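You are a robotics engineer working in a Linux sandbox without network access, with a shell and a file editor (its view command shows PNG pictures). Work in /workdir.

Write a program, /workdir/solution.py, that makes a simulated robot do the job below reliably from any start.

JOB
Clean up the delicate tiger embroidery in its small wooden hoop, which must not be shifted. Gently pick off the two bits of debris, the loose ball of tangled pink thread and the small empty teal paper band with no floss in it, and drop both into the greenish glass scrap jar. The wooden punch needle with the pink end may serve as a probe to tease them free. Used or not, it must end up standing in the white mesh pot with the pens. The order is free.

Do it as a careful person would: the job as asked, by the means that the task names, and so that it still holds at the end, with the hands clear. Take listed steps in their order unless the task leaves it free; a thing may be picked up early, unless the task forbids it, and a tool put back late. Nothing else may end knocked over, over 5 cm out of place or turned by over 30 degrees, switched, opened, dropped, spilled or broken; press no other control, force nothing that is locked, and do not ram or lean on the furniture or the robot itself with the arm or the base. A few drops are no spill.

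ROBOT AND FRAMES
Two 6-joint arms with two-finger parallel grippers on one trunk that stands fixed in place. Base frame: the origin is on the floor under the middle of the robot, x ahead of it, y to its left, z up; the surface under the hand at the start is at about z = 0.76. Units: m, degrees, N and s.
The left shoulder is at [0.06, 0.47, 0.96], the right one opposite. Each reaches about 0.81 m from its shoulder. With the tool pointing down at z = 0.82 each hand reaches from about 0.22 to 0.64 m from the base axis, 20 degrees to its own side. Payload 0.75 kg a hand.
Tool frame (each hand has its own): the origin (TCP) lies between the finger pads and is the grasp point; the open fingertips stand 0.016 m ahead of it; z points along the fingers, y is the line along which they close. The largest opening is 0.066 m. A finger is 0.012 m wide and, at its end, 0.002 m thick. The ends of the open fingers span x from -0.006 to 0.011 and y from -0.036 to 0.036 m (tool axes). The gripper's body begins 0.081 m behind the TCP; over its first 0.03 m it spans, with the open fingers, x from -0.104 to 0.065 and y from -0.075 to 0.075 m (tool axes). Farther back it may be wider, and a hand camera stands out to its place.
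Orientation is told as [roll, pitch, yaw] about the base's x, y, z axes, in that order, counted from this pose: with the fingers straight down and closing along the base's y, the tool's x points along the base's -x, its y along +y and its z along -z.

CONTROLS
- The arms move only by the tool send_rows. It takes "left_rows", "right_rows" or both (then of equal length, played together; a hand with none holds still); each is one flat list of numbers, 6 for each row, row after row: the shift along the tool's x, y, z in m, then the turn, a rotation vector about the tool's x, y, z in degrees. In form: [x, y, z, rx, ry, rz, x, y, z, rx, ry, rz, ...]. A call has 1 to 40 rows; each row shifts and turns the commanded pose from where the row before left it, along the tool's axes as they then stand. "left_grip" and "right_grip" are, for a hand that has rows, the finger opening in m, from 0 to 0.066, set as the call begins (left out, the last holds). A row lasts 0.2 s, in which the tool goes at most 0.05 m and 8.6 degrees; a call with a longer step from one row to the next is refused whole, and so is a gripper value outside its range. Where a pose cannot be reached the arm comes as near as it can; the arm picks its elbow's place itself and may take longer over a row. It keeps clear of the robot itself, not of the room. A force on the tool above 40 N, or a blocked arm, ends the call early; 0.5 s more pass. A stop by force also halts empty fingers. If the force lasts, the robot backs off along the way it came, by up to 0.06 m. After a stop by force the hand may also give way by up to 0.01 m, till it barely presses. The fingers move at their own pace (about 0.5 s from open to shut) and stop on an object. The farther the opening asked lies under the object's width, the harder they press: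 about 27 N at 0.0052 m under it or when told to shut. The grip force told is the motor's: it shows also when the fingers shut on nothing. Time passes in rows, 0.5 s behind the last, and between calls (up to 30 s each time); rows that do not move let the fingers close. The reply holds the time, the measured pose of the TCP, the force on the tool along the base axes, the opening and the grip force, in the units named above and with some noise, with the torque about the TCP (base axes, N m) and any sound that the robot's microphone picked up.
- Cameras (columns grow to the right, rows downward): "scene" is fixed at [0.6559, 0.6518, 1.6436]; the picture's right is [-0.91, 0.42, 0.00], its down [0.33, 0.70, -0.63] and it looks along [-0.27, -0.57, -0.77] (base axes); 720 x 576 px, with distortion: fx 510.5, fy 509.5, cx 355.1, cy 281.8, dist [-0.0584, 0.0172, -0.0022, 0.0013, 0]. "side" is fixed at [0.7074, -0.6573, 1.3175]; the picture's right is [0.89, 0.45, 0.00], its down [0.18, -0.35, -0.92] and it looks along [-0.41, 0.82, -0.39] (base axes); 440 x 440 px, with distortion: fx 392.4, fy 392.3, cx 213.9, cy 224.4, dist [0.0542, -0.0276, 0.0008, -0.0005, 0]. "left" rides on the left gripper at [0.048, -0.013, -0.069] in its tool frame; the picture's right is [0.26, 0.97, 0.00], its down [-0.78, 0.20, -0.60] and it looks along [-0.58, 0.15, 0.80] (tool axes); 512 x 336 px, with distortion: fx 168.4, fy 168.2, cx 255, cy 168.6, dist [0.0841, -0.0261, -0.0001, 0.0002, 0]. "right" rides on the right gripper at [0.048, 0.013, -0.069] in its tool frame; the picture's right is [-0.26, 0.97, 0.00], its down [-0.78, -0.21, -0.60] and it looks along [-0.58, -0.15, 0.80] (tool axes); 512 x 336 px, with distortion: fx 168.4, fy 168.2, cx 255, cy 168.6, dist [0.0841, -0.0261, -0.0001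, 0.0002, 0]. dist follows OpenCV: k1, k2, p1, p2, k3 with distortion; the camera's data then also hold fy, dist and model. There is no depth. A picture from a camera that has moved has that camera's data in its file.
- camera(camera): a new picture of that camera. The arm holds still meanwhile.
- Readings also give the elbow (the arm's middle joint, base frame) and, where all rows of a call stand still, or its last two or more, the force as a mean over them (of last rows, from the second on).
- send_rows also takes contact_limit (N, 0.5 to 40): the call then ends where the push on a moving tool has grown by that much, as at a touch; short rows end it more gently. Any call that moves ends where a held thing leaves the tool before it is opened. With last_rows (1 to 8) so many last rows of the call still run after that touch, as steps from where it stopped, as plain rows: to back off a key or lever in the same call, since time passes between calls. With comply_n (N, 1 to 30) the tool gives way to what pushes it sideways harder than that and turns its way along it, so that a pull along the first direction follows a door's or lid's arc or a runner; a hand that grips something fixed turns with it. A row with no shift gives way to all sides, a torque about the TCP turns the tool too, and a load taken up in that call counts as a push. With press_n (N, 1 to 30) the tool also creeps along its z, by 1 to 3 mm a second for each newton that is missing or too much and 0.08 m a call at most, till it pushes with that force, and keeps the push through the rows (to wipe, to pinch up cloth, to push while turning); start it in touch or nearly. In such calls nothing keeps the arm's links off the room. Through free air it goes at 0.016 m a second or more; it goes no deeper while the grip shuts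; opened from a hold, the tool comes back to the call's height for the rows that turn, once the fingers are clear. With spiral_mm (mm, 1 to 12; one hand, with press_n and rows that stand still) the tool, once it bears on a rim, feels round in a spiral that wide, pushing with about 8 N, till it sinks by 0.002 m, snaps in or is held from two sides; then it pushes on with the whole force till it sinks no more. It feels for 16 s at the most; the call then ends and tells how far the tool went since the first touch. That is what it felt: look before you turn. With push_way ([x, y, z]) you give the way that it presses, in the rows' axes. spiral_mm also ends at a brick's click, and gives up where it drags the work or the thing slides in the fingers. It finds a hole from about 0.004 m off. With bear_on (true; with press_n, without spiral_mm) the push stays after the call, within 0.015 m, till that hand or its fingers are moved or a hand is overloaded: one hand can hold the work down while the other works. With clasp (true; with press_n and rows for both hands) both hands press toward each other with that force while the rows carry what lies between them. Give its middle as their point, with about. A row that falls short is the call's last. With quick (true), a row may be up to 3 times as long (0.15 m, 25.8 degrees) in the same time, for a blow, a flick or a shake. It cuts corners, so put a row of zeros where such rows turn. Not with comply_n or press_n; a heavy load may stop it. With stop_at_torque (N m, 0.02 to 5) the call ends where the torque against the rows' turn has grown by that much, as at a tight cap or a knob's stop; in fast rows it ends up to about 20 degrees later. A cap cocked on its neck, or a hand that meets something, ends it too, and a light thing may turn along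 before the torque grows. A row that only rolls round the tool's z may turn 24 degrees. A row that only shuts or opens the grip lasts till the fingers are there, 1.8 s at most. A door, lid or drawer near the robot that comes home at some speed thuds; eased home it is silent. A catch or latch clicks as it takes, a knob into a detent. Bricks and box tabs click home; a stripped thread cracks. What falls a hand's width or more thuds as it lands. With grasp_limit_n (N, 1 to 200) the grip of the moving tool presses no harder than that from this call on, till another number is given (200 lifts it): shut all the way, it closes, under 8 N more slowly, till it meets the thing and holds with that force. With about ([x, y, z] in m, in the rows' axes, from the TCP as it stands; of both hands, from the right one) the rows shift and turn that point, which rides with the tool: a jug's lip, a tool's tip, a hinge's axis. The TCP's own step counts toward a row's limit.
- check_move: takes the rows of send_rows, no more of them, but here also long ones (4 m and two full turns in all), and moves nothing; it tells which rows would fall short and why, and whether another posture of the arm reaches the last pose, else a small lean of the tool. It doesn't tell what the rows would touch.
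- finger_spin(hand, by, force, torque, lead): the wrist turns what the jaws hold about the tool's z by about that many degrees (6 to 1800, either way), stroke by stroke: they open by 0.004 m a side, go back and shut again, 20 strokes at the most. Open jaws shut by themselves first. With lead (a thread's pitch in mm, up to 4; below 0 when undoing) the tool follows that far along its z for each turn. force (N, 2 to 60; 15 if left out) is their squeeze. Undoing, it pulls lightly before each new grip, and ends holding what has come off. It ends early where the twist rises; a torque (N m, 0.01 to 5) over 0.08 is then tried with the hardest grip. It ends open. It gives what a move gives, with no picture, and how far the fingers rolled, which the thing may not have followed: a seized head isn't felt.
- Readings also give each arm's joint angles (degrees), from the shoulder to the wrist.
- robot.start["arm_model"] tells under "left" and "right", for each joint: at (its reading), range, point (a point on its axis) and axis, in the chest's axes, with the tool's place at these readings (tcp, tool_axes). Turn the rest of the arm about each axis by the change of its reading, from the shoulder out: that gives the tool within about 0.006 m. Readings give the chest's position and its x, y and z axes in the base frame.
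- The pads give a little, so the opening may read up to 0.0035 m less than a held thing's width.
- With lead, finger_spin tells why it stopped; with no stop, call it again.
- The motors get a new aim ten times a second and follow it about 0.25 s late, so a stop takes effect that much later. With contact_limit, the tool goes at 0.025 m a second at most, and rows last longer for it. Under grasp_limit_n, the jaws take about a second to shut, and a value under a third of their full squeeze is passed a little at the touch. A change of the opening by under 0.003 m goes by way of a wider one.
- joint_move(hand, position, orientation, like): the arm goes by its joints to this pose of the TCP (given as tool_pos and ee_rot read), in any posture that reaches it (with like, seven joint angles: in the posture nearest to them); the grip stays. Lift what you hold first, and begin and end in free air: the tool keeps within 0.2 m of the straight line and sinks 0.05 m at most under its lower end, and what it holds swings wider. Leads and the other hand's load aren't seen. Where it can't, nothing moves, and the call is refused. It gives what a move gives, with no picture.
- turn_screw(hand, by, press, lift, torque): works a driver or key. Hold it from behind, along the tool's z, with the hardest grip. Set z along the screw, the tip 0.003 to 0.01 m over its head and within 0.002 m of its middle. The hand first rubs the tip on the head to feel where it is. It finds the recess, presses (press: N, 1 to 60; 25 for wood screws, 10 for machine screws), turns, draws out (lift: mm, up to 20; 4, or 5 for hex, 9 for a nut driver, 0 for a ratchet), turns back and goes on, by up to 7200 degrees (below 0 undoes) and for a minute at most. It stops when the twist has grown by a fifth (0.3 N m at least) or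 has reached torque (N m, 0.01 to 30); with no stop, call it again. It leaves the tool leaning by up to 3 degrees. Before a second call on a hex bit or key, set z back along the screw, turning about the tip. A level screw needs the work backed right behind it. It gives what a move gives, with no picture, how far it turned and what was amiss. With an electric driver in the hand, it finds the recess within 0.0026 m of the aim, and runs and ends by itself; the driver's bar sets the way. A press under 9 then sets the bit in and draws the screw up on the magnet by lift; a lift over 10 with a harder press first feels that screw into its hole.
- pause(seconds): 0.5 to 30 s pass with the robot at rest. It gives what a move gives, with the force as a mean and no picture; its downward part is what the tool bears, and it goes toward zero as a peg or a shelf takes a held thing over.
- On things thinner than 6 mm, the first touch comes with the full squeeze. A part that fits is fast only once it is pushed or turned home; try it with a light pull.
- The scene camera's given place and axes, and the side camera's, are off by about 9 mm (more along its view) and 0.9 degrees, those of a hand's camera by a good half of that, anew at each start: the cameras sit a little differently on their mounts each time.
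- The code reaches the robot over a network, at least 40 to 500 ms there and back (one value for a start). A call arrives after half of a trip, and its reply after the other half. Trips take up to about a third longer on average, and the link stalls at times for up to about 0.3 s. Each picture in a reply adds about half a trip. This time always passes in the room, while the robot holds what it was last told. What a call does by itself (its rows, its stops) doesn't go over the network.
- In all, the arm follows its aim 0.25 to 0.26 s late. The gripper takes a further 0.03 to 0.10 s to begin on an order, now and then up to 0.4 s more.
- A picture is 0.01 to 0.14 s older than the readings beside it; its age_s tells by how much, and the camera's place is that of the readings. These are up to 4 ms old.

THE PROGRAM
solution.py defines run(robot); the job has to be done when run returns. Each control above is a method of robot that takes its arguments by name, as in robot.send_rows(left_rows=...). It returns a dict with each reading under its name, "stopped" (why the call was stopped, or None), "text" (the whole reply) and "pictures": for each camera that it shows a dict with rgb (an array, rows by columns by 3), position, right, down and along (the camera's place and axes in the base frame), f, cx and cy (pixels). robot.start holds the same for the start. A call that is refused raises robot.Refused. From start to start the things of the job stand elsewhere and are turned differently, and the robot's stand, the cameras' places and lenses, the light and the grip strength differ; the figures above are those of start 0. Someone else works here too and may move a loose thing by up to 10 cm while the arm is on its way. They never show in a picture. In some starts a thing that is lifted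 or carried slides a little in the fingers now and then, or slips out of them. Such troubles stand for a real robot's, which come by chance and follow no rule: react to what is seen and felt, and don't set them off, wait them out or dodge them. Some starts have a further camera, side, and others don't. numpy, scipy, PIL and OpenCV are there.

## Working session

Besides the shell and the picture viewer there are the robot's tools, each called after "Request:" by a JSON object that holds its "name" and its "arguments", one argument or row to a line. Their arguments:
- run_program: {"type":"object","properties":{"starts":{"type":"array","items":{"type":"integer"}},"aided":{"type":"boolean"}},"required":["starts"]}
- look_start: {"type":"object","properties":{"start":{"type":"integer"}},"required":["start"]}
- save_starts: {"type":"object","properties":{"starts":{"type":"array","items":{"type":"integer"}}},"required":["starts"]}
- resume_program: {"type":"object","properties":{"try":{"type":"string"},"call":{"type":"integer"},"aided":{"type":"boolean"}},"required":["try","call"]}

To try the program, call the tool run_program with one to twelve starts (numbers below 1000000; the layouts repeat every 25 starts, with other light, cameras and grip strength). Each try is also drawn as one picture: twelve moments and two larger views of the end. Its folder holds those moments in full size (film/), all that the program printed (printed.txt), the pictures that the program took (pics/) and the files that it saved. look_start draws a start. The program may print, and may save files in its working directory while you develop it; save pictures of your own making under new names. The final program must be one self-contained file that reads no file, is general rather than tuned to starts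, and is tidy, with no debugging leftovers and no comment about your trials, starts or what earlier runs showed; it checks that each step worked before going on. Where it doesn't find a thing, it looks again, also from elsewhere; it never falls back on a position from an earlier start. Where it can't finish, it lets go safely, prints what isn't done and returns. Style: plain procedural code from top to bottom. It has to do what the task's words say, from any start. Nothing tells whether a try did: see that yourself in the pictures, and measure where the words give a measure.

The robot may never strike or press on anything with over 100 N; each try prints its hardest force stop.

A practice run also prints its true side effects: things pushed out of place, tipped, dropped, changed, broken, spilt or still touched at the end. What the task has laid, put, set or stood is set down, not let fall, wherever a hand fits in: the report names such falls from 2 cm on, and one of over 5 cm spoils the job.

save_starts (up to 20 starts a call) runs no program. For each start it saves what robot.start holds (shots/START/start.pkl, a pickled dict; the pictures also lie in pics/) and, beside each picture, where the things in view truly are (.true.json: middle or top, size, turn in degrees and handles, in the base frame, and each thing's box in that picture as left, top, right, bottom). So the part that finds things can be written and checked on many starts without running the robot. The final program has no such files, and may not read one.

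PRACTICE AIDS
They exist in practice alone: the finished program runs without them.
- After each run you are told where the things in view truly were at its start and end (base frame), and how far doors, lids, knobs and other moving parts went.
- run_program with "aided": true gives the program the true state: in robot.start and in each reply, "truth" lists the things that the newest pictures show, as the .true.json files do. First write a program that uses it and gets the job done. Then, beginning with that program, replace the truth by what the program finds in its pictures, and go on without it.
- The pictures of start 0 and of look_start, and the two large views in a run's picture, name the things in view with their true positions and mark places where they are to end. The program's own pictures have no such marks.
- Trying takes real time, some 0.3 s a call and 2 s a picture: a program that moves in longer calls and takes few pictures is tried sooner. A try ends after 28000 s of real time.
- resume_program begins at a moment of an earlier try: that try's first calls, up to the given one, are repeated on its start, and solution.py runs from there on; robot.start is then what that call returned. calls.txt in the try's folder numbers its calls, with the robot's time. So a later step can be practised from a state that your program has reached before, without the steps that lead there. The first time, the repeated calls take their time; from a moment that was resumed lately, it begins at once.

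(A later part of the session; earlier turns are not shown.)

```bash
cd /workdir; cat parts/d_arm.py parts/e_debris.py
```

```text
# ---------------------------------------------------------------- the arms

def joints(hand, place, axes):
    """Joint angles for tool poses: azimuth, upper arm's rise, elbow's bend, and the wrist's three."""
    wrist = place - HAND_LENGTH * axes[..., 2] - SHOULDER[hand]
    reach = np.clip(np.linalg.norm(wrist, axis=-1), 0.05, WRIST_REACH)
    azimuth = np.arctan2(wrist[..., 1], wrist[..., 0])
    rise = np.arcsin(unit(wrist)[..., 2]) + np.arccos((UPPER_ARM ** 2 + reach ** 2 - FOREARM ** 2) / (2 * UPPER_ARM * reach))
    bend = np.arccos((reach ** 2 - UPPER_ARM ** 2 - FOREARM ** 2) / (2 * UPPER_ARM * FOREARM))
    forearm = Rotation.from_euler("ZY", np.stack([azimuth, bend - rise], -1))
    m = forearm.inv().as_matrix() @ axes @ WRIST_AXES
    return np.degrees(np.stack([azimuth, rise, bend, np.arctan2(m[..., 1, 0], -m[..., 2, 0]),
                                np.arccos(np.clip(m[..., 0, 0], -1, 1)), np.arctan2(m[..., 0, 1], m[..., 0, 2])], -1))


def tool_at(hand, angles):
    """The tool's place and axes at these joint angles."""
    upper, forearm = (Rotation.from_euler("ZY", [angles[0], bend - angles[1]], degrees=True).as_matrix()
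                      for bend in (0, angles[2]))
    axes = forearm @ Rotation.from_euler("XYX", angles[3:], degrees=True).as_matrix() @ WRIST_AXES.T
    return SHOULDER[hand] + UPPER_ARM * upper[:, 0] + FOREARM * forearm[:, 0] + HAND_LENGTH * axes[:, 2], axes


def joint_room(hand, place, axes):
    """How many degrees the tightest joint has left at these poses; below zero they are out of reach."""
    angles = joints(hand, place, axes)
    return np.minimum(angles - JOINT_LOW, JOINT_HIGH - angles).min(-1)


def pose(rig, hand):
    reading = rig["reading"]
    return (np.array(reading[hand + "_tool_pos"]),
            Rotation.from_euler("xyz", reading[hand + "_ee_rot"], degrees=True).as_matrix() @ DOWN)


def opening(rig, hand):
    return rig["reading"][hand + "_grip_width"]


def holds(rig, hand):
    return rig["shut"][hand] and opening(rig, hand) > 0.003


def send(rig, hand, rows, **options):
    """Play rows on one hand. After a stop, which leaves no lead in the command, the fingers get time to settle."""
    rig["reading"] = rig["robot"].send_rows(**{hand + "_rows": np.ravel(rows).tolist()}, **options)
    if not rig["reading"]["stopped"]:
        return True
    rig["lead"][hand], rig["reading"] = np.zeros(6), rig["robot"].pause(seconds=1.0)
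    return False


def grip(rig, hand, width, force=None):
    """Open the fingers, or close them with this force. All joints are eased, so the tool neither presses nor sinks."""
    shift_lead(rig, hand, LEAD_RESTING)
    rig["shut"][hand] = force is not None
    send(rig, hand, np.zeros((2, 6)), grasp_limit_n=force or FULL_FORCE, **{hand + "_grip": float(min(width, OPEN))})


def rows_through(hand, aims):
    """Rows that take the commanded pose through these joint angles, and two that let the arm come to rest."""
    (place, axes), rows = tool_at(hand, aims[0]), []
    for next_place, next_axes in (tool_at(hand, aim) for aim in aims[1:]):
        shift, twist = next_place - place, Rotation.from_matrix(axes.T @ next_axes).as_rotvec()
        parts = 1 + int(max(np.linalg.norm(shift) / 0.045, np.linalg.norm(twist) / 0.14))
        rows += [np.r_[shift @ axes @ turn(twist * part / parts), np.degrees(twist)] / parts for part in range(parts)]
        place, axes = next_place, next_axes
    return rows + [np.zeros(6)] * 2


def drive(rig, hand, place, axes, pace=0.03):
    """Move in a straight line from the measured pose, leading each joint through its friction's dead band.

    The pace is the length of a row. Returns False if the move was stopped.
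    """
    here, turned = pose(rig, hand)
    first, last, lead = joints(hand, here, turned), joints(hand, place, axes), rig["lead"][hand]
    last = np.where(((last - first) * lead < 0) & (abs(last - first) < JOINT_SLACK), first, last)
    shift, before, aims = tool_at(hand, last)[0] - here, first, [first + lead]
    count = 2 + int(max(np.linalg.norm(shift) / pace, abs(last - first).max() / (150 * pace)))
    for share in np.linspace(0, 1, count + 1)[1:]:
        angles = joints(hand, here + share * shift, tool_at(hand, first + share * (last - first))[1])
        rate = (angles - before) * count
        before, lead = angles, np.where(abs(rate) < JOINT_SLACK, lead, np.where(rate > 0, LEAD_RISING, LEAD_FALLING))
        aims.append(angles + lead)
    rig["lead"][hand], rows = lead, rows_through(hand, aims)
    return all(send(rig, hand, rows[start:start + 40]) for start in range(0, len(rows), 40))


def shift_lead(rig, hand, lead):
    """Change by how much the joints' commands run ahead of them. Returns False if that was stopped."""
    angles, before, rig["lead"][hand] = joints(hand, *pose(rig, hand)), rig["lead"][hand], lead
    return np.allclose(before, lead) or send(rig, hand, rows_through(hand, [angles + before, angles + lead])[:-1])


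def raised(hand, place, axes, height):
    """The pose that the tool comes to from this one when the shoulder alone raises it by this height."""
    angle = np.degrees(height / flat_distance(place, SHOULDER[hand]))
    return tool_at(hand, joints(hand, place, axes) + angle * SHOULDER_JOINT)


def sink(rig, hand, level):
    """Lower the tool by the shoulder alone, in small steps, till it is at this level or touches something.

    The other joints rest in the middle of their dead bands meanwhile. Returns whether the level was reached.
    """
    shift_lead(rig, hand, np.where(SHOULDER_JOINT, rig["lead"][hand], LEAD_RESTING))
    per_degree = np.radians(flat_distance(pose(rig, hand)[0], SHOULDER[hand]))
    slack = (rig["lead"][hand] - LEAD_FALLING) @ SHOULDER_JOINT * per_degree
    while pose(rig, hand)[0][2] > level + 0.001:
        if slack < (-0.002 if rig["reading"][hand + "_ft_force"][2] > TOUCH_FORCE else -STALL):
            note("touch", slack, rig["reading"][hand + "_ft_force"][2], pose(rig, hand)[0][2] - level)
            return False
        step = np.clip(0.5 * (pose(rig, hand)[0][2] - level), 0.0008, 0.003) + np.clip(0.4 * slack, 0, 0.004)
        before = joints(hand, *pose(rig, hand))
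        if not shift_lead(rig, hand, rig["lead"][hand] - SHOULDER_JOINT * step / per_degree):
            return False
        gone = (before - joints(hand, *pose(rig, hand))) @ SHOULDER_JOINT * per_degree
        slack = 0.0 if gone > 0.0016 else slack - step + gone
        rig["lead"][hand] = np.where(SHOULDER_JOINT, LEAD_FALLING + slack / per_degree, rig["lead"][hand])
    return True


def settle(rig, hand, level, under=1.0):
    """Come to rest at a level, or on what is touched before. Returns how far above the level the tool stays.

    If the arm slips too far `under` the level, it rises and tries again.
    """
    for tries_left in range(10, -1, -1):
        free = sink(rig, hand, level)
        shift_lead(rig, hand, LEAD_RESTING)
        rig["reading"] = rig["robot"].pause(seconds=0.8)
        height = pose(rig, hand)[0][2] - level
        note("eased", free, height)
        if height < -under and tries_left:
            rise(rig, hand, 0.004 - height)
        elif height < 0.0011 or not free:
            break
    return height


def rise(rig, hand, height):
    """Raise the tool by the shoulder alone, as it then does not dip first."""
    drive(rig, hand, *raised(hand, *pose(rig, hand), height), 0.004)


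def close_in(rig, hand, thing, plan, aim, find):
    """Bring the hand over a thing, picture by picture, till sinking will meet it.

    plan(thing) chooses a grasp or None, aim(thing, grasp) gives the tool's pose for it, and
    find(view, thing, span) the thing in a newer view. Returns the thing and the grasp's level, or None twice.
    """
    for tried, stand_off in enumerate([FAR_OFF] + [STAND_OFF] * 6):
        grasp = plan(thing) if tried < 2 else grasp
        if grasp is None:
            break
        if not travel(rig, hand, *raised(hand, *aim(thing, grasp), stand_off), pace=0.004 + stand_off / 4):
            break
        for tolerance in (0.003, 0.0042):
            thing = find(look(rig, hand), thing, 0.025 + stand_off)
            if thing is None:
                return None, None
            place = aim(thing, grasp)[0]
            height = pose(rig, hand)[0][2] - place[2]
            landing = raised(hand, *pose(rig, hand), -height)[0]
            note("off", stand_off, height, landing - place, rig["reading"][hand + "_ee_rot"], joints(hand, *pose(rig, hand)))
            if not tried or flat_distance(landing, place) > tolerance + 0.0003 * tried:
                break
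            if height < 0.014:
                return thing, place[2]
            sink(rig, hand, place[2] + 0.009)
    return None, None


def travel(rig, hand, place, axes, height=TRAVEL_Z, pace=0.03):
    """Go up, across above everything on the table, and down to a pose. Returns False if stopped."""
    here, turned = pose(rig, hand)
    across = flat_distance(here, place) > 0.04 or Rotation.from_matrix(turned.T @ axes).magnitude() > 0.7
    if across and here[2] < height - 0.015 and not drive(rig, hand, np.r_[here[:2], height], turned):
        return False
    if across and place[2] < height and not drive(rig, hand, np.r_[place[:2], height], axes):
        return False
    return drive(rig, hand, place, axes, pace)


def park(rig, hand):
    place = SHOULDER[hand] + [0.26, 0.0, 0.09]
    if np.linalg.norm(pose(rig, hand)[0] - place) > 0.04:
        travel(rig, hand, place, DOWN)


def take(rig, hand, force):
    """Close the fingers, and note from where they take what they hold."""
    grip(rig, hand, 0.0, force)
    rig["taken from"][hand] = pose(rig, hand)


def put_back(rig, hand):
    """Set down whatever the hand still holds where it came from."""
    if holds(rig, hand):
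        place, axes = rig["taken from"][hand]
        if travel(rig, hand, *raised(hand, place, axes, 0.012), 1.02):
            sink(rig, hand, place[2] + 0.001)
        grip(rig, hand, opening(rig, hand) + 0.012)
        rise(rig, hand, 0.03)


def gripper_points(width):
    """Points all over the fingers and the gripper's body, in tool axes."""
    back, across, outward, side = grid(np.linspace(0, 0.097, 20), np.linspace(0, 1, 4), [0, 0.5, 1], [-1, 1]).T
    taper = np.minimum(back, 0.066)
    fingers = np.column_stack([(TIP_FRONT + 0.24 * taper) * across + (-0.004 - 0.46 * taper) * (1 - across),
                               side * (width / 2 + outward * (0.002 + 0.32 * taper)), TIP_Z - back])
    rail = grid([-0.035, 0, 0.035], np.linspace(-0.075, 0.075, 9), [-0.081, -0.11])
    housing = grid([-0.104, -0.08, -0.055, 0.065], np.linspace(-0.04, 0.04, 5), [-0.081, -0.11, -0.14])
    camera = grid([0.03, 0.065], np.linspace(-0.03, 0.03, 4), [-0.062])
    wrist = grid([-0.045, 0, 0.045], [-0.045, 0, 0.045], np.linspace(-0.26, -0.14, 5))
    return np.concatenate([fingers, rail, housing, camera, wrist])


def clearance(points, cylinders):
    """How far each set of points stays from upright cylinders, given as (foot, radius, height)."""
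    least = np.ones(points.shape[:-2])
    for foot, radius, height in cylinders:
        gap = np.maximum(flat_distance(points, foot) - radius, points[..., 2] - foot[2] - height)
        least = np.minimum(least, gap.min(-1))
    return least


def placed(points, places, axes):
    return places[..., None, :] + points @ np.swapaxes(axes, -1, -2)


def reaching_down(forward, pitch, roll=0.0):
    """Tool axes whose fingers close across `forward`, pitched toward it and then rolled about it (radians)."""
    across = np.cross(UP, forward)
    level = np.stack([-forward, across, np.broadcast_to(-UP, across.shape)], -1)
    return turn(np.asarray(roll)[..., None] * forward) @ turn(-np.asarray(pitch)[..., None] * across) @ level


# ---------------------------------------------------------------- looking

def hand_view(rig, hand, picture):
    """A hand camera's view from its true mount, which is measured at the first chance."""
    view = make_view(picture)
    told_place, told_axes = rig["told mount"][hand]
    axes = view["axes"] @ told_axes.T
    place = view["place"] - axes @ told_place
    if rig["mount"][hand] is None and opening(rig, hand) > 0.04:
        rig["mount"][hand] = find_mount(dict(view, place=told_place, axes=told_axes), opening(rig, hand))
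    true_place, true_axes = rig["mount"][hand] or rig["told mount"][hand]
    return dict(view, place=place + axes @ true_place, axes=axes @ true_axes, slack=0.07)


def look(rig, camera):
    picture = rig["robot"].camera(camera=camera)["pictures"][camera]
    return hand_view(rig, camera, picture) if camera in HANDS else make_view(picture)


def set_up(robot):
    """What the program keeps track of: readings, the state of each hand, and where things are known to be."""
    rig = {"robot": robot, "reading": robot.start, "known": {}, "first views": [],
           "fixed": [camera for camera in robot.start["pictures"] if camera not in HANDS],
           "lead": {}, "shut": {}, "taken from": {}, "told mount": {}, "mount": {}}
    for hand in HANDS:
        view, (place, axes) = make_view(robot.start["pictures"][hand]), pose(rig, hand)
        rig["told mount"][hand] = (view["place"] - place) @ axes, axes.T @ view["axes"]
        rig["lead"][hand], rig["shut"][hand], rig["mount"][hand] = np.zeros(6), False, None
        hand_view(rig, hand, robot.start["pictures"][hand])
    return rig


def nearest_hand(place):
    return min(HANDS, key=lambda hand: flat_distance(place, SHOULDER[hand]))


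def other(hand):
    return HANDS[1 - HANDS.index(hand)]


def above(hand, place):
    """Axes for a tool at this place: as steep as the arm reaches with ease."""
    axes = reaching_down(unit((place - SHOULDER[hand]) * [1, 1, 0]), np.radians(np.arange(0, 60, 3.0)))
    return axes[np.minimum(joint_room(hand, place, axes), 12).argmax()]


def hover(rig, hand, target, height):
    """A view from the hand as it points at a place from this far above; None if the move was stopped."""
    axes = above(hand, target + height * UP)
    return look(rig, hand) if travel(rig, hand, target + height * axes[:, 2] / axes[2, 2], axes) else None


def views_all_over(rig):
    """Views of the whole table: from the fixed cameras, then from both hands at several places."""
    for hand in HANDS:
        park(rig, hand)
    for camera in rig["fixed"]:
        yield look(rig, camera)
    for x, y in ((0.45, 0.25), (0.6, 0.35), (0.35, 0.45), (0.45, 0.05), (0.45, -0.1), (0.5, -0.35)):
        target = np.array([x, y, TABLE_Z])
        view = hover(rig, nearest_hand(target), target, 0.26)
        park(rig, nearest_hand(target))
        if view:
            yield view


def locate(rig, name):
    """Search everywhere for a round thing and note roughly where it stands."""
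    found = next(filter(None, (find_round(view, name) for view in views_all_over(rig))), None)
    if found:
        rig["known"][name] = np.r_[found["foot"][:2], TABLE_Z]
    return found is not None


def sight(rig, hand, name, height):
    """A view from above a round thing, and the thing in it. If it has left its place, it is searched for."""
    for again in (False, True):
        if (again or name not in rig["known"]) and not locate(rig, name):
            break
        view = hover(rig, hand, rig["known"][name], height)
        if view is None:
            break
        found = find_round(view, name, rig["known"][name], 0.15)
        if found:
            rig["known"][name] = np.r_[found["foot"][:2], TABLE_Z]
            return view, found
    return None, None


def obstacles(rig, names):
    return [(rig["known"][name], *BULK[name]) for name in names if name in rig["known"]]


# ---------------------------------------------------------------- the debris

def pinch_place(axes, width, middle, floor):
    """The tool's place with `middle` between the pads and the lowest fingertip level with the point `floor`."""
    tips = grid([TIP_BACK, TIP_FRONT], [-width / 2 - 0.002, width / 2 + 0.002], [TIP_Z])
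    place = middle - PAD_X * axes[..., 0]
    excess = placed(tips, place, axes)[..., 2].min(-1) - floor[2]
    return place - (excess / axes[..., 2, 2])[..., None] * axes[..., 2]


def grasp_merit(rig, hand, places, axes, width, avoid):
    """Rates grasps by the room that the joints and the gripper have; minus infinity rules one out."""
    room = np.minimum(joint_room(hand, places, axes), joint_room(hand, places - 0.05 * axes[..., 2], axes))
    gap, fit = np.zeros(len(places)), room > 0
    gap[fit] = clearance(placed(gripper_points(width), places[fit], axes[fit]), obstacles(rig, avoid))
    return np.where(gap > 0.003, np.minimum(room, 5) + 1000 * np.minimum(gap, 0.015), -np.inf)


def debris_in_hoop(view, hoop, name):
    cloth = hoop["foot"] + HOOP_CLOTH * hoop["up"]
    bits = find_debris(view, name, cloth, HOOP_INNER + 0.015, hoop["up"])
    return next((dict(bit, hoop=hoop) for bit in bits if flat_distance(bit["foot"], cloth) < HOOP_INNER + 0.004), None)


def debris_again(view, bit, span):
    """The same bit of debris in a newer view, or None."""
    if "hoop" in bit:
        hoop = find_round(view, "hoop", bit["hoop"]["foot"], span)
        seen = hoop and debris_in_hoop(view, hoop, bit["name"])
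    else:
        seen = next(iter(find_debris(view, bit["name"], bit["foot"], span + 0.015)), None)
    return seen if seen and flat_distance(seen["foot"], bit["foot"]) < span / 2 else None


def debris_grasp(rig, hand, bit):
    """Tool axes for the debris, or None: steep, but with the elbow bent enough to hold still.

    The fingers close along a side of the band. On the tangle they close along the hoop's rim,
    so as to miss the working threads, which run out to the rim.
    """
    height, width, sides = DEBRIS[bit["name"]][1], PINCH_OPENING, bit["name"] == "paper band"
    yaw, pitch, roll = np.radians(grid(np.arange(0, 360, 90 if sides else 8), np.arange(-30, 46, 3), np.arange(-12, 13, 3))).T
    forward = heading(np.arctan2(bit["way"][1], bit["way"][0]) + yaw)
    axes, foot = reaching_down(forward, pitch, roll), np.r_[bit["foot"][:2], TABLE_Z + HOOP_CLOTH * ("hoop" in bit)]
    places, read = pinch_place(axes, width, foot + height * UP, foot), swing(UP, bit["up"]) @ axes
    merit = grasp_merit(rig, hand, places, read, width, ("jar", "pot") if "hoop" in bit else BULK)
    merit += 3 * forward @ unit(foot - SHOULDER[hand]) - 30 * pitch ** 2 - 50 * abs(roll)
    merit += 0.9 * np.minimum(joints(hand, places, read)[:, 2], 40)
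    if "hoop" in bit and not sides:
        merit -= 70 * (np.cross(UP, forward) @ unit(bit["foot"] - bit["hoop"]["foot"] - HOOP_CLOTH * bit["up"])) ** 2
    return axes[merit.argmax()] if np.isfinite(merit.max()) else None


def lift_off(rig, hand, hoop):
    """Lift debris off the embroidery little by little. If the hoop starts to come along, put the debris back."""
    place = pose(rig, hand)[0]
    for _ in range(7):
        rise(rig, hand, 0.012)
        seen = find_round(look(rig, hand), "hoop", hoop["foot"], 0.04)
        note("lift", pose(rig, hand)[0][2] - place[2], seen and (seen["foot"] - hoop["foot"], np.degrees(np.linalg.norm(seen["up"] - hoop["up"])), seen["rating"]), opening(rig, hand))
        if seen and np.linalg.norm(seen["up"] - hoop["up"]) > SNAG_TILT:
            put_back(rig, hand)
        if not holds(rig, hand):
            break


def pick_debris(rig, hand, bit, lower):
    """Pinch the debris softly and lift it. Returns whether it is held.

    On the embroidery the fingertips stay in the air, but for `lower`. Elsewhere they feel for the table.
    """
    _, height, _, force = DEBRIS[bit["name"]]

    def aim(bit, level_axes):
        here, tilt = pose(rig, hand)[0], swing(UP, bit["up"])
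        foot = here + (bit["foot"] - here) @ tilt
        return pinch_place(level_axes, PINCH_OPENING, foot + height * UP, foot + PINCH_GAP * UP), tilt @ level_axes

    grip(rig, hand, PINCH_OPENING)
    bit, level = close_in(rig, hand, bit, lambda bit: debris_grasp(rig, hand, bit), aim, debris_again)
    if bit and "hoop" not in bit:
        settle(rig, hand, level - 0.03)
        take(rig, hand, force)
    elif bit and -0.0015 < settle(rig, hand, level - lower, 0.0011) < 0.002 + 2 * lower:
        note("down", bit["name"], PINCH_GAP + pose(rig, hand)[0][2] - level, joints(hand, *pose(rig, hand)))
        take(rig, hand, force)
        note("shut", bit["name"], PINCH_GAP + pose(rig, hand)[0][2] - level, opening(rig, hand), rig["reading"][hand + "_finger_force"])
        if holds(rig, hand):
            lift_off(rig, hand, bit["hoop"])
    if not holds(rig, hand):
        grip(rig, hand, max(opening(rig, hand), 0.012))
    rise(rig, hand, 0.02)
    return holds(rig, hand)


def drop_in_jar(rig, hand):
    """Bring what the hand holds into the jar's mouth and let go. Returns False if it did not get there."""
    jar = sight(rig, hand, "jar", 0.20)[1]
    for stand_off in (0.04, 0.002):
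        if not (jar and holds(rig, hand)):
            return False
        mouth = jar["foot"] + JAR_TOP * jar["up"]
        axes = above(hand, mouth + 0.05 * UP)
        if not travel(rig, hand, mouth + stand_off * UP - axes @ [PAD_X, 0, TIP_Z], axes, mouth[2] + 0.06):
            return False
        jar = find_round(look(rig, hand), "jar", mouth, 0.04)
    place, axes = pose(rig, hand)
    note("jar", jar and place + axes @ [PAD_X, 0, TIP_Z] - jar["foot"] - JAR_TOP * jar["up"], jar and jar["rating"])
    if jar is None or flat_distance(place + axes @ [PAD_X, 0, TIP_Z], jar["foot"] + JAR_TOP * jar["up"]) > 0.01:
        return False
    grip(rig, hand, opening(rig, hand) + 0.014)
    return drive(rig, hand, place + 0.05 * UP, axes)


def in_jar(rig, hand, name):
    """Whether the debris's colour shows on the jar's floor. A second look is taken from right above it."""
    grip(rig, hand, OPEN)
    view, jar = sight(rig, hand, "jar", 0.18)
    for again in (False, True):
        if again and jar:
            place, axes = pose(rig, hand)
            aside = np.cross(jar["up"], np.cross(jar["foot"] - view["place"], jar["up"]))
            view = look(rig, hand) if drive(rig, hand, place + 0.8 * aside, axes) else None
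            jar = view and find_round(view, "jar", jar["foot"], 0.04)
        if jar:
            redrawn, cells = top_view(view, view[DEBRIS[name][0]], jar["foot"] + 0.012 * UP, JAR_RADIUS, 0.001)
            note("in jar", name, (redrawn[flat_distance(cells, jar["foot"]) < JAR_RADIUS] > 0.5).sum(), jar["rating"], view["place"] - jar["foot"])
            if (redrawn[flat_distance(cells, jar["foot"]) < JAR_RADIUS] > 0.5).sum() > IN_JAR:
                return True
    return False


def is_stray(rig, hand, view, bit):
    """Whether a blob on the table is debris: new since the first pictures, not the needle's end, and in reach."""
    colour, height = DEBRIS[bit["name"]][:2]
    before = (top_view(first, first[colour], bit["foot"] + height * UP, view["slack"] / 2, 0.002)[0] for first in rig["first views"])
    return (not any((redrawn > 0.5).sum() > 8 for redrawn in before)
            and find_lying_needle(view, bit["foot"], 0.02) is None and debris_grasp(rig, hand, bit) is not None)


def debris_on_table(rig, hand, name):
    """Search everywhere for debris that has fallen or been moved, and see it from close by."""
    for view in views_all_over(rig):
        for bit in find_debris(view, name, WORK_MIDDLE, WORK_SPAN):
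            note("candidate", bit, is_stray(rig, hand, view, bit))
            close = is_stray(rig, hand, view, bit) and hover(rig, hand, bit["foot"], 0.13)
            bit = close and debris_again(close, bit, 0.07)
            if bit:
                return bit
    return None


def clear_debris(rig, name):
    """Move one bit of debris from the hoop to the jar. Returns whether it was seen to lie in there."""
    hand = nearest_hand(rig["known"].get("hoop", WORK_MIDDLE))
    for attempt in range(ATTEMPTS):
        if not holds(rig, hand):
            view, hoop = sight(rig, hand, "hoop", 0.16)
            bit = hoop and debris_in_hoop(view, hoop, name)
            if hoop and not bit and in_jar(rig, hand, name):
                return True
            bit = bit or debris_on_table(rig, hand, name)
            if not bit and attempt > 0:
                break
            if not (bit and pick_debris(rig, hand, bit, min(0.001 * attempt, 0.003))):
                continue
        if drop_in_jar(rig, hand) and in_jar(rig, hand, name):
            return True
    put_back(rig, hand)
    return False
```

```bash
cd /workdir; cat parts/f_needle.py parts/g_run.py; cat dev/build.sh; cat dev/slip.py; cat dev/ed.py
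```

```text
# ---------------------------------------------------------------- the needle

def watching_pose(rig, hand, azimuth, elevation, distance):
    """The tool pose from which a hand's camera looks at the pot's mouth, just past its fingertips."""
    camera = rig["told mount"][hand][0]
    toward = -np.cos(elevation) * heading(azimuth) - np.sin(elevation) * UP
    axes = Rotation.align_vectors([toward, np.cross(heading(azimuth), UP)],
                                  [unit([0.018, 0, TIP_Z] - camera), [0, 1, 0]], weights=[100, 1])[0].as_matrix()
    return rig["known"]["pot"] + 0.11 * UP - distance * toward - axes @ camera, axes


def watching_poses(rig, hand):
    """The two poses on the hand's side of the pot that tell depth best, clear of the other hand at any height."""
    azimuths = np.sign(SHOULDER[hand][1]) * np.radians(np.arange(50, 131, 5))
    gripper, choices = gripper_points(OPEN), []
    taken = placed(gripper, *pose(rig, other(hand)))[:, :2]
    for azimuth, elevation, distance in grid(azimuths, np.radians([38, 50]), [0.27, 0.31, 0.35, 0.39]):
        there = watching_pose(rig, hand, azimuth, elevation, distance)
        if joint_room(hand, *there) > 3 and cdist(placed(gripper, *there)[:, :2], taken).min() > 0.045:
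            choices.append((there, azimuth, distance))
    best = max(combinations(choices, 2), default=choices,
               key=lambda pair: abs(pair[0][1] - pair[1][1]) / (pair[0][2] * pair[1][2]))
    return [choice[0] for choice in best]


def watch_pot(rig, hand):
    """Views from this hand's watching poses, in the pot's own frame."""
    views = []
    if opening(rig, hand) < OPEN - 0.005:
        grip(rig, hand, OPEN)
    for place, axes in sorted(watching_poses(rig, hand), key=lambda there: np.linalg.norm(there[0] - pose(rig, hand)[0])):
        if not drive(rig, hand, place, axes):
            continue
        view = look(rig, hand)
        pot = find_round(view, "pot", rig["known"]["pot"], 0.15)
        if pot:
            rig["known"]["pot"] = np.r_[(pot["foot"] + POT_TOP * pot["up"])[:2], TABLE_Z]
            views.append(seen_from_pot(view, pot))
    return views


def fixed_pot_views(rig):
    views = [look(rig, camera) for camera in rig["fixed"]]
    pots = [find_round(view, "pot", rig["known"]["pot"], 0.08) for view in views]
    return [seen_from_pot(view, pot) for view, pot in zip(views, pots) if pot]


def needle_pinch(needle, axes):
    """The tool's place for a grasp on the pink end with the fingertips down on the table."""
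    middle = needle["end"] + NEEDLE_HELD_AT * needle["way"]
    return pinch_place(axes, NEEDLE_OPENING, middle, middle - NEEDLE_RADIUS.max() * UP)


def needle_grasp(rig, hand, needle):
    """Axes (or None) and merit of the best grasp. The fingers' slim side faces the tip, as it will the pot's rim."""
    pitch, roll = np.radians(grid(np.arange(-16, 27, 2), np.arange(-22, 23, 2))).T
    axes = reaching_down(-unit(needle["way"] * [1, 1, 0]), pitch, roll)
    merit = grasp_merit(rig, hand, needle_pinch(needle, axes), axes, NEEDLE_OPENING, BULK) - 45 * pitch - 150 * roll ** 2
    return axes[merit.argmax()] if np.isfinite(merit.max()) else None, merit.max()


def in_hand(needle, place, axes):
    """The needle's pose in the tool frame, once the fingers have centred it."""
    return {"end": (needle["end"] - place) @ axes * [1, 0, 1], "way": unit(needle["way"] @ axes * [1, 0, 1])}


def pick_needle(rig, hand, needle):
    """Take the lying needle and lift it. Returns its pose in the tool frame, or None."""
    grip(rig, hand, NEEDLE_OPENING)
    view = hover(rig, hand, needle["end"] + 0.03 * needle["way"], 0.15)
    needle = view and find_lying_needle(view, needle["end"], 0.15, 0.5)
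    if needle is None:
        return None
    needle, level = close_in(rig, hand, needle, lambda needle: needle_grasp(rig, hand, needle)[0],
                             lambda needle, axes: (needle_pinch(needle, axes), axes),
                             lambda view, needle, span: find_lying_needle(view, needle["end"], span, 0.3))
    if needle and settle(rig, hand, level - 0.0015) < 0.009:
        take(rig, hand, FULL_FORCE)
    place, axes = pose(rig, hand)
    note("shut", needle and place - needle_pinch(needle, axes), opening(rig, hand))
    rise(rig, hand, 0.04)
    return in_hand(needle, place, axes) if holds(rig, hand) else None


def pen_gap(points, pens):
    return np.min([np.ones(points.shape[:-1])] + [segment_distance(points, *pen) - PEN_RADIUS for pen in pens], axis=0)


def plan_standing(rig, hand, held, pens):
    """Where the needle is best stood: its tip in the pot's frame and the tool's axes, or None.

    The hand comes from the robot's side. The needle leans away from it, toward a free stretch of the rim.
    """
    azimuth, lean = np.radians(grid(np.sign(-SHOULDER[hand][1]) * np.arange(-20, 61, 5), np.arange(6, 22, 3))).T
    slope = np.arctan2(held["way"][2], held["way"][0])
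    axes = reaching_down(heading(azimuth), np.pi / 2 - lean - slope)
    offsets = axes @ (held["end"] + NEEDLE_LENGTH * held["way"])
    room = joint_room(hand, rig["known"]["pot"] - offsets, axes)
    spots = grid(*[np.arange(-0.03, 0.031, 0.003)] * 2, [POT_FLOOR + NEEDLE_GAP])
    along = np.linspace(0, NEEDLE_LENGTH, 17)
    swept = np.maximum.accumulate(np.interp(NEEDLE_LENGTH - along, NEEDLE_AT, NEEDLE_RADIUS))
    around = [(foot - rig["known"]["pot"], radius, height) for foot, radius, height in obstacles(rig, ["jar"])]
    best, gripper = None, gripper_points(NEEDLE_RELEASE)
    for index in np.flatnonzero(room > 5):
        path = spots[:, None] - along[:, None] * (axes[index] @ held["way"])
        wall_gap = np.where(path[..., 2] < POT_TOP + 0.005, POT_INNER - np.linalg.norm(path[..., :2], axis=-1), 1)
        gap = (np.minimum(wall_gap, pen_gap(path, pens)) - swept).min(1)
        tips, gap, forward = spots[gap > -0.002], gap[gap > -0.002], heading(azimuth[index])
        if not len(tips):
            continue
        body = placed(gripper, tips - offsets[index], axes[index])
        free = np.min([clearance(body, around + [(np.zeros(3), POT_RADIUS, POT_TOP)]),
                       body[..., 2].min(1) - 0.012, pen_gap(body, pens).min(1)], axis=0)
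        fall = np.sqrt(np.maximum((POT_INNER - 0.008) ** 2 - (tips @ np.cross(UP, forward)) ** 2, 0)) - tips @ forward
        fallen = (tips - NEEDLE_GAP * UP)[:, None] + along[:, None] * unit(fall[:, None] * forward + POT_TOP * UP)[:, None]
        merit = (np.minimum(gap, free) + 0.2 * (np.minimum(free, 0.015) + gap) + 1e-4 * min(room[index], 20)
                 + np.minimum((pen_gap(fallen, pens) - swept).min(1), 0) - 0.05 * fall)
        if best is None or merit.max() > best[0]:
            best = merit.max(), tips[merit.argmax()], axes[index], gap[merit.argmax()], free[merit.argmax()], np.degrees([azimuth[index], lean[index]]), room[index]
    note("plan", best and best[:2] + best[3:])
    return best[1:3] if best and best[0] > -0.015 else None


def choose_hand(rig, needle, pens):
    """The hand with the best grasp on the needle, of those that can then stand it in the pot, or None."""
    grasps = {hand: needle_grasp(rig, hand, needle) for hand in HANDS}
    for hand in sorted(HANDS, key=lambda hand: -grasps[hand][1]):
        axes = grasps[hand][0]
        if axes is not None and plan_standing(rig, hand, in_hand(needle, needle_pinch(needle, axes), axes), pens):
            return hand
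    return None


def insert_needle(rig, hand, held, tip, axes):
    """Lower the needle into the pot in stages, measured by the other hand. Returns whether its tip is down.

    The last stretch, on which the mesh hides the needle, goes by the arm's readings.
    """
    pot, way, span = rig["known"]["pot"], axes @ held["way"], 0.045

    def goal(short):
        fixed = swing(axes @ held["way"], way) @ axes
        return pot + tip - (short + NEEDLE_LENGTH) * way - fixed @ held["end"], fixed

    stages = [0.135, 0.105, 0.05]
    if not travel(rig, hand, *goal(stages[0]), goal(stages[0])[0][2] + 0.015):
        return False
    for _ in range(8):
        views = watch_pot(rig, other(hand)) + fixed_pot_views(rig)
        place, axes = pose(rig, hand)
        needle = find_held_needle(views, place + axes @ held["end"] - pot, axes @ held["way"], span)
        if needle is None or not holds(rig, hand) or flat_distance(pot, rig["known"]["pot"]) > 0.04:
            return False
        note("drift", needle["end"] - (place + axes @ held["end"] - pot), needle["way"] - axes @ held["way"])
        held, span = {"end": (pot + needle["end"] - place) @ axes, "way": needle["way"] @ axes}, 0.016
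        ends = needle["end"] + np.outer([0, NEEDLE_LENGTH], needle["way"]) - tip
        short, astray = -ends[1] @ way, np.linalg.norm(np.cross(ends, way), axis=1).max()
        note("stage", stages, short, astray, ends[1], joints(hand, place, axes))
        if stages[0] > 0.11 or astray < 0.005:
            stages = stages[1:]
        if not stages:
            break
        if not drive(rig, hand, *goal(stages[0]), 0.008):
            return False
    else:
        return False
    place, axes = goal(0.0)
    if not all(drive(rig, hand, *there, 0.006) for there in (goal(0.025), raised(hand, place, axes, 0.01))):
        return False
    sink(rig, hand, place[2])
    note("in", pose(rig, hand)[0] - place, Rotation.from_matrix(pose(rig, hand)[1] @ axes.T).as_rotvec(degrees=True))
    return holds(rig, hand) and np.linalg.norm(pose(rig, hand)[0] - place) < 0.012


def withdraw(rig, hand):
    """Take the hand straight up until a held needle clears the pens."""
    place, axes = pose(rig, hand)
    drive(rig, hand, np.r_[place[:2], max(place[2], TABLE_Z + 0.27)], axes, 0.015)


def needle_stands(rig, hand):
    """Whether this hand and the fixed cameras see the needle standing in the pot."""
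    park(rig, other(hand))
    stands = find_standing_needle(watch_pot(rig, hand) + fixed_pot_views(rig))
    park(rig, hand)
    return stands


def survey_pens(rig, hand):
    """The pens' places in the pot as this hand sees them, or None if the pot is not found."""
    park(rig, other(hand))
    view, pot = sight(rig, hand, "pot", 0.22)
    pens = pot and find_pens([seen_from_pot(view, pot)] + watch_pot(rig, hand))
    note("pens", pens)
    park(rig, hand)
    return pens


def stand_needle(rig):
    """Stand the needle in the pot. Returns whether it was seen to stand there."""
    hand, held = HANDS[0], None
    for _ in range(ATTEMPTS):
        watcher = other(hand) if holds(rig, hand) else nearest_hand(rig["known"].get("pot", WORK_MIDDLE))
        pens = survey_pens(rig, watcher)
        if pens is None:
            break
        if not holds(rig, hand):
            needle = next(filter(None, map(find_lying_needle, views_all_over(rig))), None)
            hand = needle and choose_hand(rig, needle, pens)
            note("hand", hand, needle)
            if hand is None:
                return needle is None and needle_stands(rig, watcher)
            held = pick_needle(rig, hand, needle)
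            note("in hand", held)
        plan = held and plan_standing(rig, hand, held, pens)
        if not plan:
            put_back(rig, hand)
        elif insert_needle(rig, hand, held, *plan):
            grip(rig, hand, NEEDLE_RELEASE)
            place, axes = pose(rig, hand)
            drive(rig, hand, place - 0.05 * axes[:, 2] + 0.015 * UP, axes, 0.006)
            withdraw(rig, hand)
            if needle_stands(rig, other(hand)):
                return True
        withdraw(rig, hand)
    return False


# ---------------------------------------------------------------- the job

def run(robot):
    rig = set_up(robot)
    to_do = {name: f"the {name} is not in the scrap jar" for name in DEBRIS}
    to_do["needle"] = "the punch needle does not stand in the pen pot"
    try:
        for name in ROUND:
            locate(rig, name)
        rig["first views"] = [look(rig, camera) for camera in rig["fixed"]]
        for name in DEBRIS:
            if clear_debris(rig, name):
                del to_do[name]
        if stand_needle(rig):
            del to_do["needle"]
    except robot.Refused as refusal:
        print("The robot refused a move:", refusal)
    for hand in HANDS:
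        put_back(rig, hand)
        park(rig, hand)
    print("Not done: " + "; ".join(to_do.values()) + "." if to_do else "Done.")
cd /workdir; cat parts/[a-y]_*.py > dev/sol.py
case "$1" in
 final) cp dev/sol.py solution.py;;
 dev) cat dev/sol.py $2 dev/hook.py > solution.py;;
esac
# dev only: lets things slip once, at a random place of the carry
_rng = np.random.default_rng(); _slipped = {}
_drop, _insert = drop_in_jar, insert_needle
def _slip(rig, hand, goal, share, z):
    place, axes = pose(rig, hand)
    drive(rig, hand, np.r_[(place + share * (goal - place))[:2], z], axes)
    r = rig["robot"]
    r.send_rows(**{hand + "_rows": [0.0] * 12, hand + "_grip": min(opening(rig, hand) + 0.02, .066)})
    rig["reading"] = r.send_rows(**{hand + "_rows": [0.0] * 30, hand + "_grip": 0.0})
    note("SLIP", share, pose(rig, hand)[0])
def drop_in_jar(rig, hand):
    key = "band" if opening(rig, hand) > .0248 else "tangle"
    if key not in _slipped:
        _slipped[key] = 1; _slip(rig, hand, rig["known"]["jar"], _rng.uniform(0.15, 0.7), _rng.uniform(.87, .93))
    return _drop(rig, hand)
def insert_needle(rig, hand, *a):
    if "n" not in _slipped:
        _slipped["n"] = 1; _slip(rig, hand, rig["known"]["pot"], _rng.uniform(0, 0.1), _rng.uniform(.82, .92))
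    return _insert(rig, hand, *a)
import re
def sub(f,a,b,n=1):
    f='parts/'+f; s=open(f).read(); assert s.count(a)>=1,(f,a); open(f,'w').write(s.replace(a,b) if n==0 else s.replace(a,b,n))
def func(f,name,new):
    f='parts/'+f; s=open(f).read(); m=re.search(r'^def %s\(.*?(?=^def |^# ----|\Z)'%name,s,re.S|re.M); assert m,name
    open(f,'w').write(s[:m.start()]+new.strip('\n')+('\n\n\n' if new.strip() else '')+s[m.end():])
```

```bash
cd /workdir; ls; ls -d */045* 045* runs/045* tries/045* 2>/dev/null; cat dev/rep.py | head -50; cat dev/calls.py
```

```text
dev
out
parts
pics
runs
shots
solution.py
start0
runs/045_start51
runs/045_start51
runs/045_start53
runs/045_start53
runs/045_start55
runs/045_start55
runs/045_start92
runs/045_start92
import sys,glob,pickle,numpy as np
np.set_printoptions(suppress=True,linewidth=200,precision=1)
for f in sorted(glob.glob('runs/%s*/log.pkl'%sys.argv[1])):
    log,N=pickle.load(open(f,'rb')); out=[]; lift=[]
    def flush():
        if lift: out.append('lift(tilt %.1f miss %d)'%(max([l[1] for l in lift if l]+[0]),sum(l is None for l in lift))); lift.clear()
    nl=0
    for n in N:
        k=n[1]
        if k=='lift': lift.append(n[3]); continue
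        flush()
        if k=='off': nl+=1
        if k=='shut' and isinstance(n[2],str): out.append('%s[%d] gap %.1f w %.1f'%(n[2].split()[1],nl,n[3]*1e3,n[4]*1e3)); nl=0
        elif k=='shut': out.append('needle[%d] w %.1f'%(nl,n[3]*1e3)); nl=0
        if k=='touch': out.append('TOUCH(%.1f %.1fN %.1f)'%(n[2]*1e3,n[3],n[4]*1e3))
        if k=='high': out.append('HIGH %.1f'%(n[3]*1e3))
        if k=='eased': out.append('e%.1f'%(n[3]*1e3))
        if k=='in jar': out.append('jar:%d'%n[3])
        if k=='hand': out.append('\n     '+str(n[2]))
        if k=='in hand': out.append('held %s slope %.0f'%(n[2]['end'][[0,2]]*1e3,np.degrees(n[2]['way'][2])) if n[2] else 'NOT HELD')
        if k=='plan': out.append('plan %s gap %.1f free %.1f %s'%(n[2][1][:2]*1e3,n[2][2]*1e3,n[2][3]*1e3,n[2][4]) if n[2] else 'NO PLAN')
        if k=='held': out.append('r%.2f'%np.sort(n[2]['rating'])[-2])
        if k=='stage': out.append('st%.0f/%.1f'%(n[3]*1e3,n[4]*1e3))
        if k=='in': out.append('in %s'%(n[2]*1e3))
        if k=='standing': out.append('stand %.2f'%n[2])
        if k=='candidate' and n[3]: out.append('cand %s %s'%(n[2]['foot'][:2]*1e3,n[3]))
    th=''
    if 'truth' in log[0][2]:
        tops=[t['top_z'] for l in log for t in l[2].get('truth',[]) if t['name']=='parked thread']; th='thread top %d'%(max(tops+[0])*1e3-773)
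    print(f[9:-8],th,'|',' '.join(out))
from data import *
log,N=pickle.load(open(f'runs/{sys.argv[1]}/log.pkl','rb'))
for i in range(int(sys.argv[2]),min(len(log),int(sys.argv[3])+1)):
    n,kw,r=log[i]
    if n!='send_rows': print(i,n,kw);continue
    h='left' if 'left_rows' in kw else 'right';rows=np.reshape(kw[h+'_rows'],(-1,6))
    print(i,h[0],len(rows),(rows.sum(0)*[1e3,1e3,1e3,1,1,1]).round(1),(np.array(r[h+'_tool_pos'])*1e3).round(1),r[h+'_ee_rot'],joints(h,np.array(r[h+'_tool_pos']),rot(r[h+'_ee_rot'])).round(1),r[h+'_grip_width'],r[h+'_finger_force'],r[h+'_ft_force'],r['stopped'] or '')
```

```bash
cd /workdir; ls runs/045_start92; tail -5 runs/045_start92/calls.txt | cut -c1-300; grep -n "touch\|eased\|SLIP\|candidate" runs/045_start92/notes.txt | cut -c1-220 | tail -20
```

```text
calls.txt
film
film.png
log.pkl
notes.txt
pics
printed.txt
solution.py
105 173.4 s pause
106 175.4 s send_rows
107 177.3 s send_rows
108 179.0 s pause
109 179.8 s send_rows
4:33 eased True 0.0007816
14:52 SLIP 0.3316 [0.5773 0.2619 0.9135]
17:69 candidate {name:thread tangle foot:[0.758 -0.089 0.76] way:[-0.4472 0.8944 0] up:[0 0 1] area:0.000544} False
18:69 candidate {name:thread tangle foot:[0.472 -0.014 0.76] way:[0 1 0] up:[0 0 1] area:0.000418} False
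19:69 candidate {name:thread tangle foot:[0.7618 -0.1456 0.76] way:[0.3162 0.9487 0] up:[0 0 1] area:0.000348} False
21:69 candidate {name:thread tangle foot:[0.592 0.295 0.76] way:[0 1 0] up:[0 0 1] area:0.000206} True
27:103 touch -0.007535 9.4 0.02753
28:105 eased False 0.02763
```

```bash
cd /workdir; python3 dev/calls.py 045_start92 92 112 | cut -c1-220
```

```text
92 l 2 [-0.9 -0.6  2.9  0.2 -0.2  0. ] [579.8 269.7 795.7] [1.1, 4.3, -158.8] [-21.8  29.4  52.    2.4  63.5 136. ] 0.0377 0.0 [-16.8, 7.2, 2.4] 
93 l 2 [-0.9 -0.7  2.9  0.2 -0.2  0. ] [579.8 270.2 794.8] [1.0, 4.3, -158.9] [-21.8  29.3  52.    2.5  63.5 136.1] 0.0377 0.1 [-6.7, 2.6, 3.2] 
94 l 2 [-0.9 -0.7  2.9  0.2 -0.2  0. ] [578.2 270.8 790. ] [0.5, 3.8, -158.9] [-21.8  28.7  51.8   2.5  63.8 136.1] 0.0377 0.1 [-13.8, 5.7, 2.3] 
95 l 2 [-0.3 -0.2  1.   0.1 -0.1  0. ] [577.8 271.  788.8] [0.4, 3.7, -158.9] [-21.8  28.6  51.8   2.5  63.8 136.1] 0.0377 0.0 [-13.8, 5.8, 3.5] 
96 camera {'camera': 'left'}
97 l 2 [-0.9 -0.7  3.   0.2 -0.2  0. ] [578.3 270.6 788.5] [0.6, 3.8, -158.9] [-21.8  28.6  51.9   2.4  63.6 136.1] 0.0377 0.0 [3.8, -0.6, 5.8] 
98 l 2 [-0.9 -0.7  2.9  0.2 -0.2  0. ] [576.7 271.3 783.4] [0.1, 3.4, -159.0] [-21.8  28.   51.8   2.5  63.7 136.1] 0.0377 0.2 [-12.2, 6.3, 2.6] 
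99 l 2 [-0.9 -0.7  2.9  0.2 -0.2  0. ] [576.3 271.5 781.8] [0.1, 3.4, -158.9] [-21.8  28.   52.    2.5  63.4 136. ] 0.0377 0.1 [3.9, -1.2, 5.2] 
100 l 2 [-0.9 -0.7  2.9  0.2 -0.2  0. ] [574.3 272.3 776.8] [-0.3, 2.9, -159.0] [-21.8  27.5  52.    2.4  63.5 136.1] 0.0377 0.0 [-6.7, 4.1, 3.1] 
101 l 2 [-0.9 -0.7  2.9  0.2 -0.2  0. ] [574.3 272.3 776.7] [-0.3, 2.9, -159.0] [-21.8  27.5  52.    2.4  63.5 136.1] 0.0377 0.1 [-2.7, 2.1, 5.2] 
102 l 2 [-0.9 -0.7  2.9  0.2 -0.2  0. ] [574.6 272.2 776.5] [-0.4, 2.9, -159.0] [-21.8  27.3  51.8   2.5  63.7 136.1] 0.0377 0.1 [-13.1, 6.5, 7.3] 
103 l 2 [-0.9 -0.7  2.9  0.2 -0.2  0. ] [574.6 272.3 776.4] [-0.4, 2.9, -159.0] [-21.8  27.3  51.8   2.5  63.7 136.1] 0.0377 0.1 [-16.7, 6.9, 9.4] 
104 l 2 [  4.6   3.4 -16.   -1.1   1.2  -0.1] [574.7 272.1 776.4] [-0.4, 2.9, -159.0] [-21.9  27.3  51.8   2.5  63.7 136.1] 0.0377 0.1 [18.5, -6.8, 2.5] 
105 pause {'seconds': 0.8}
106 l 2 [0. 0. 0. 0. 0. 0.] [574.6 272.5 776.3] [-0.5, 3.0, -159.0] [-21.9  27.3  51.9   2.7  63.6 136. ] 0.0227 2.0 [5.0, -1.6, 2.0] 
107 l 9 [  8.4   6.2 -28.4  -2.    2.2  -0.1] [575.5 271.3 781.9] [0.0, 3.2, -158.9] [-21.9  28.   52.    2.4  63.7 136. ] 0.0013 17.3 [7.8, -3.1, 1.2] stopped in row 7 (left hand): the held thing left the tool; the comm
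108 pause {'seconds': 1.0}
109 l 10 [  13.4    3.1 -176.     0.1   -0.1    0.1] [573.3 272.2 798.8] [-0.4, 2.8, -158.9] [-21.9  29.7  51.7   2.4  66.2 136.1] 0.0012 17.0 [-6.5, 4.2, -11.1] stopped in row 1: the simulation cannot go on; the command
```

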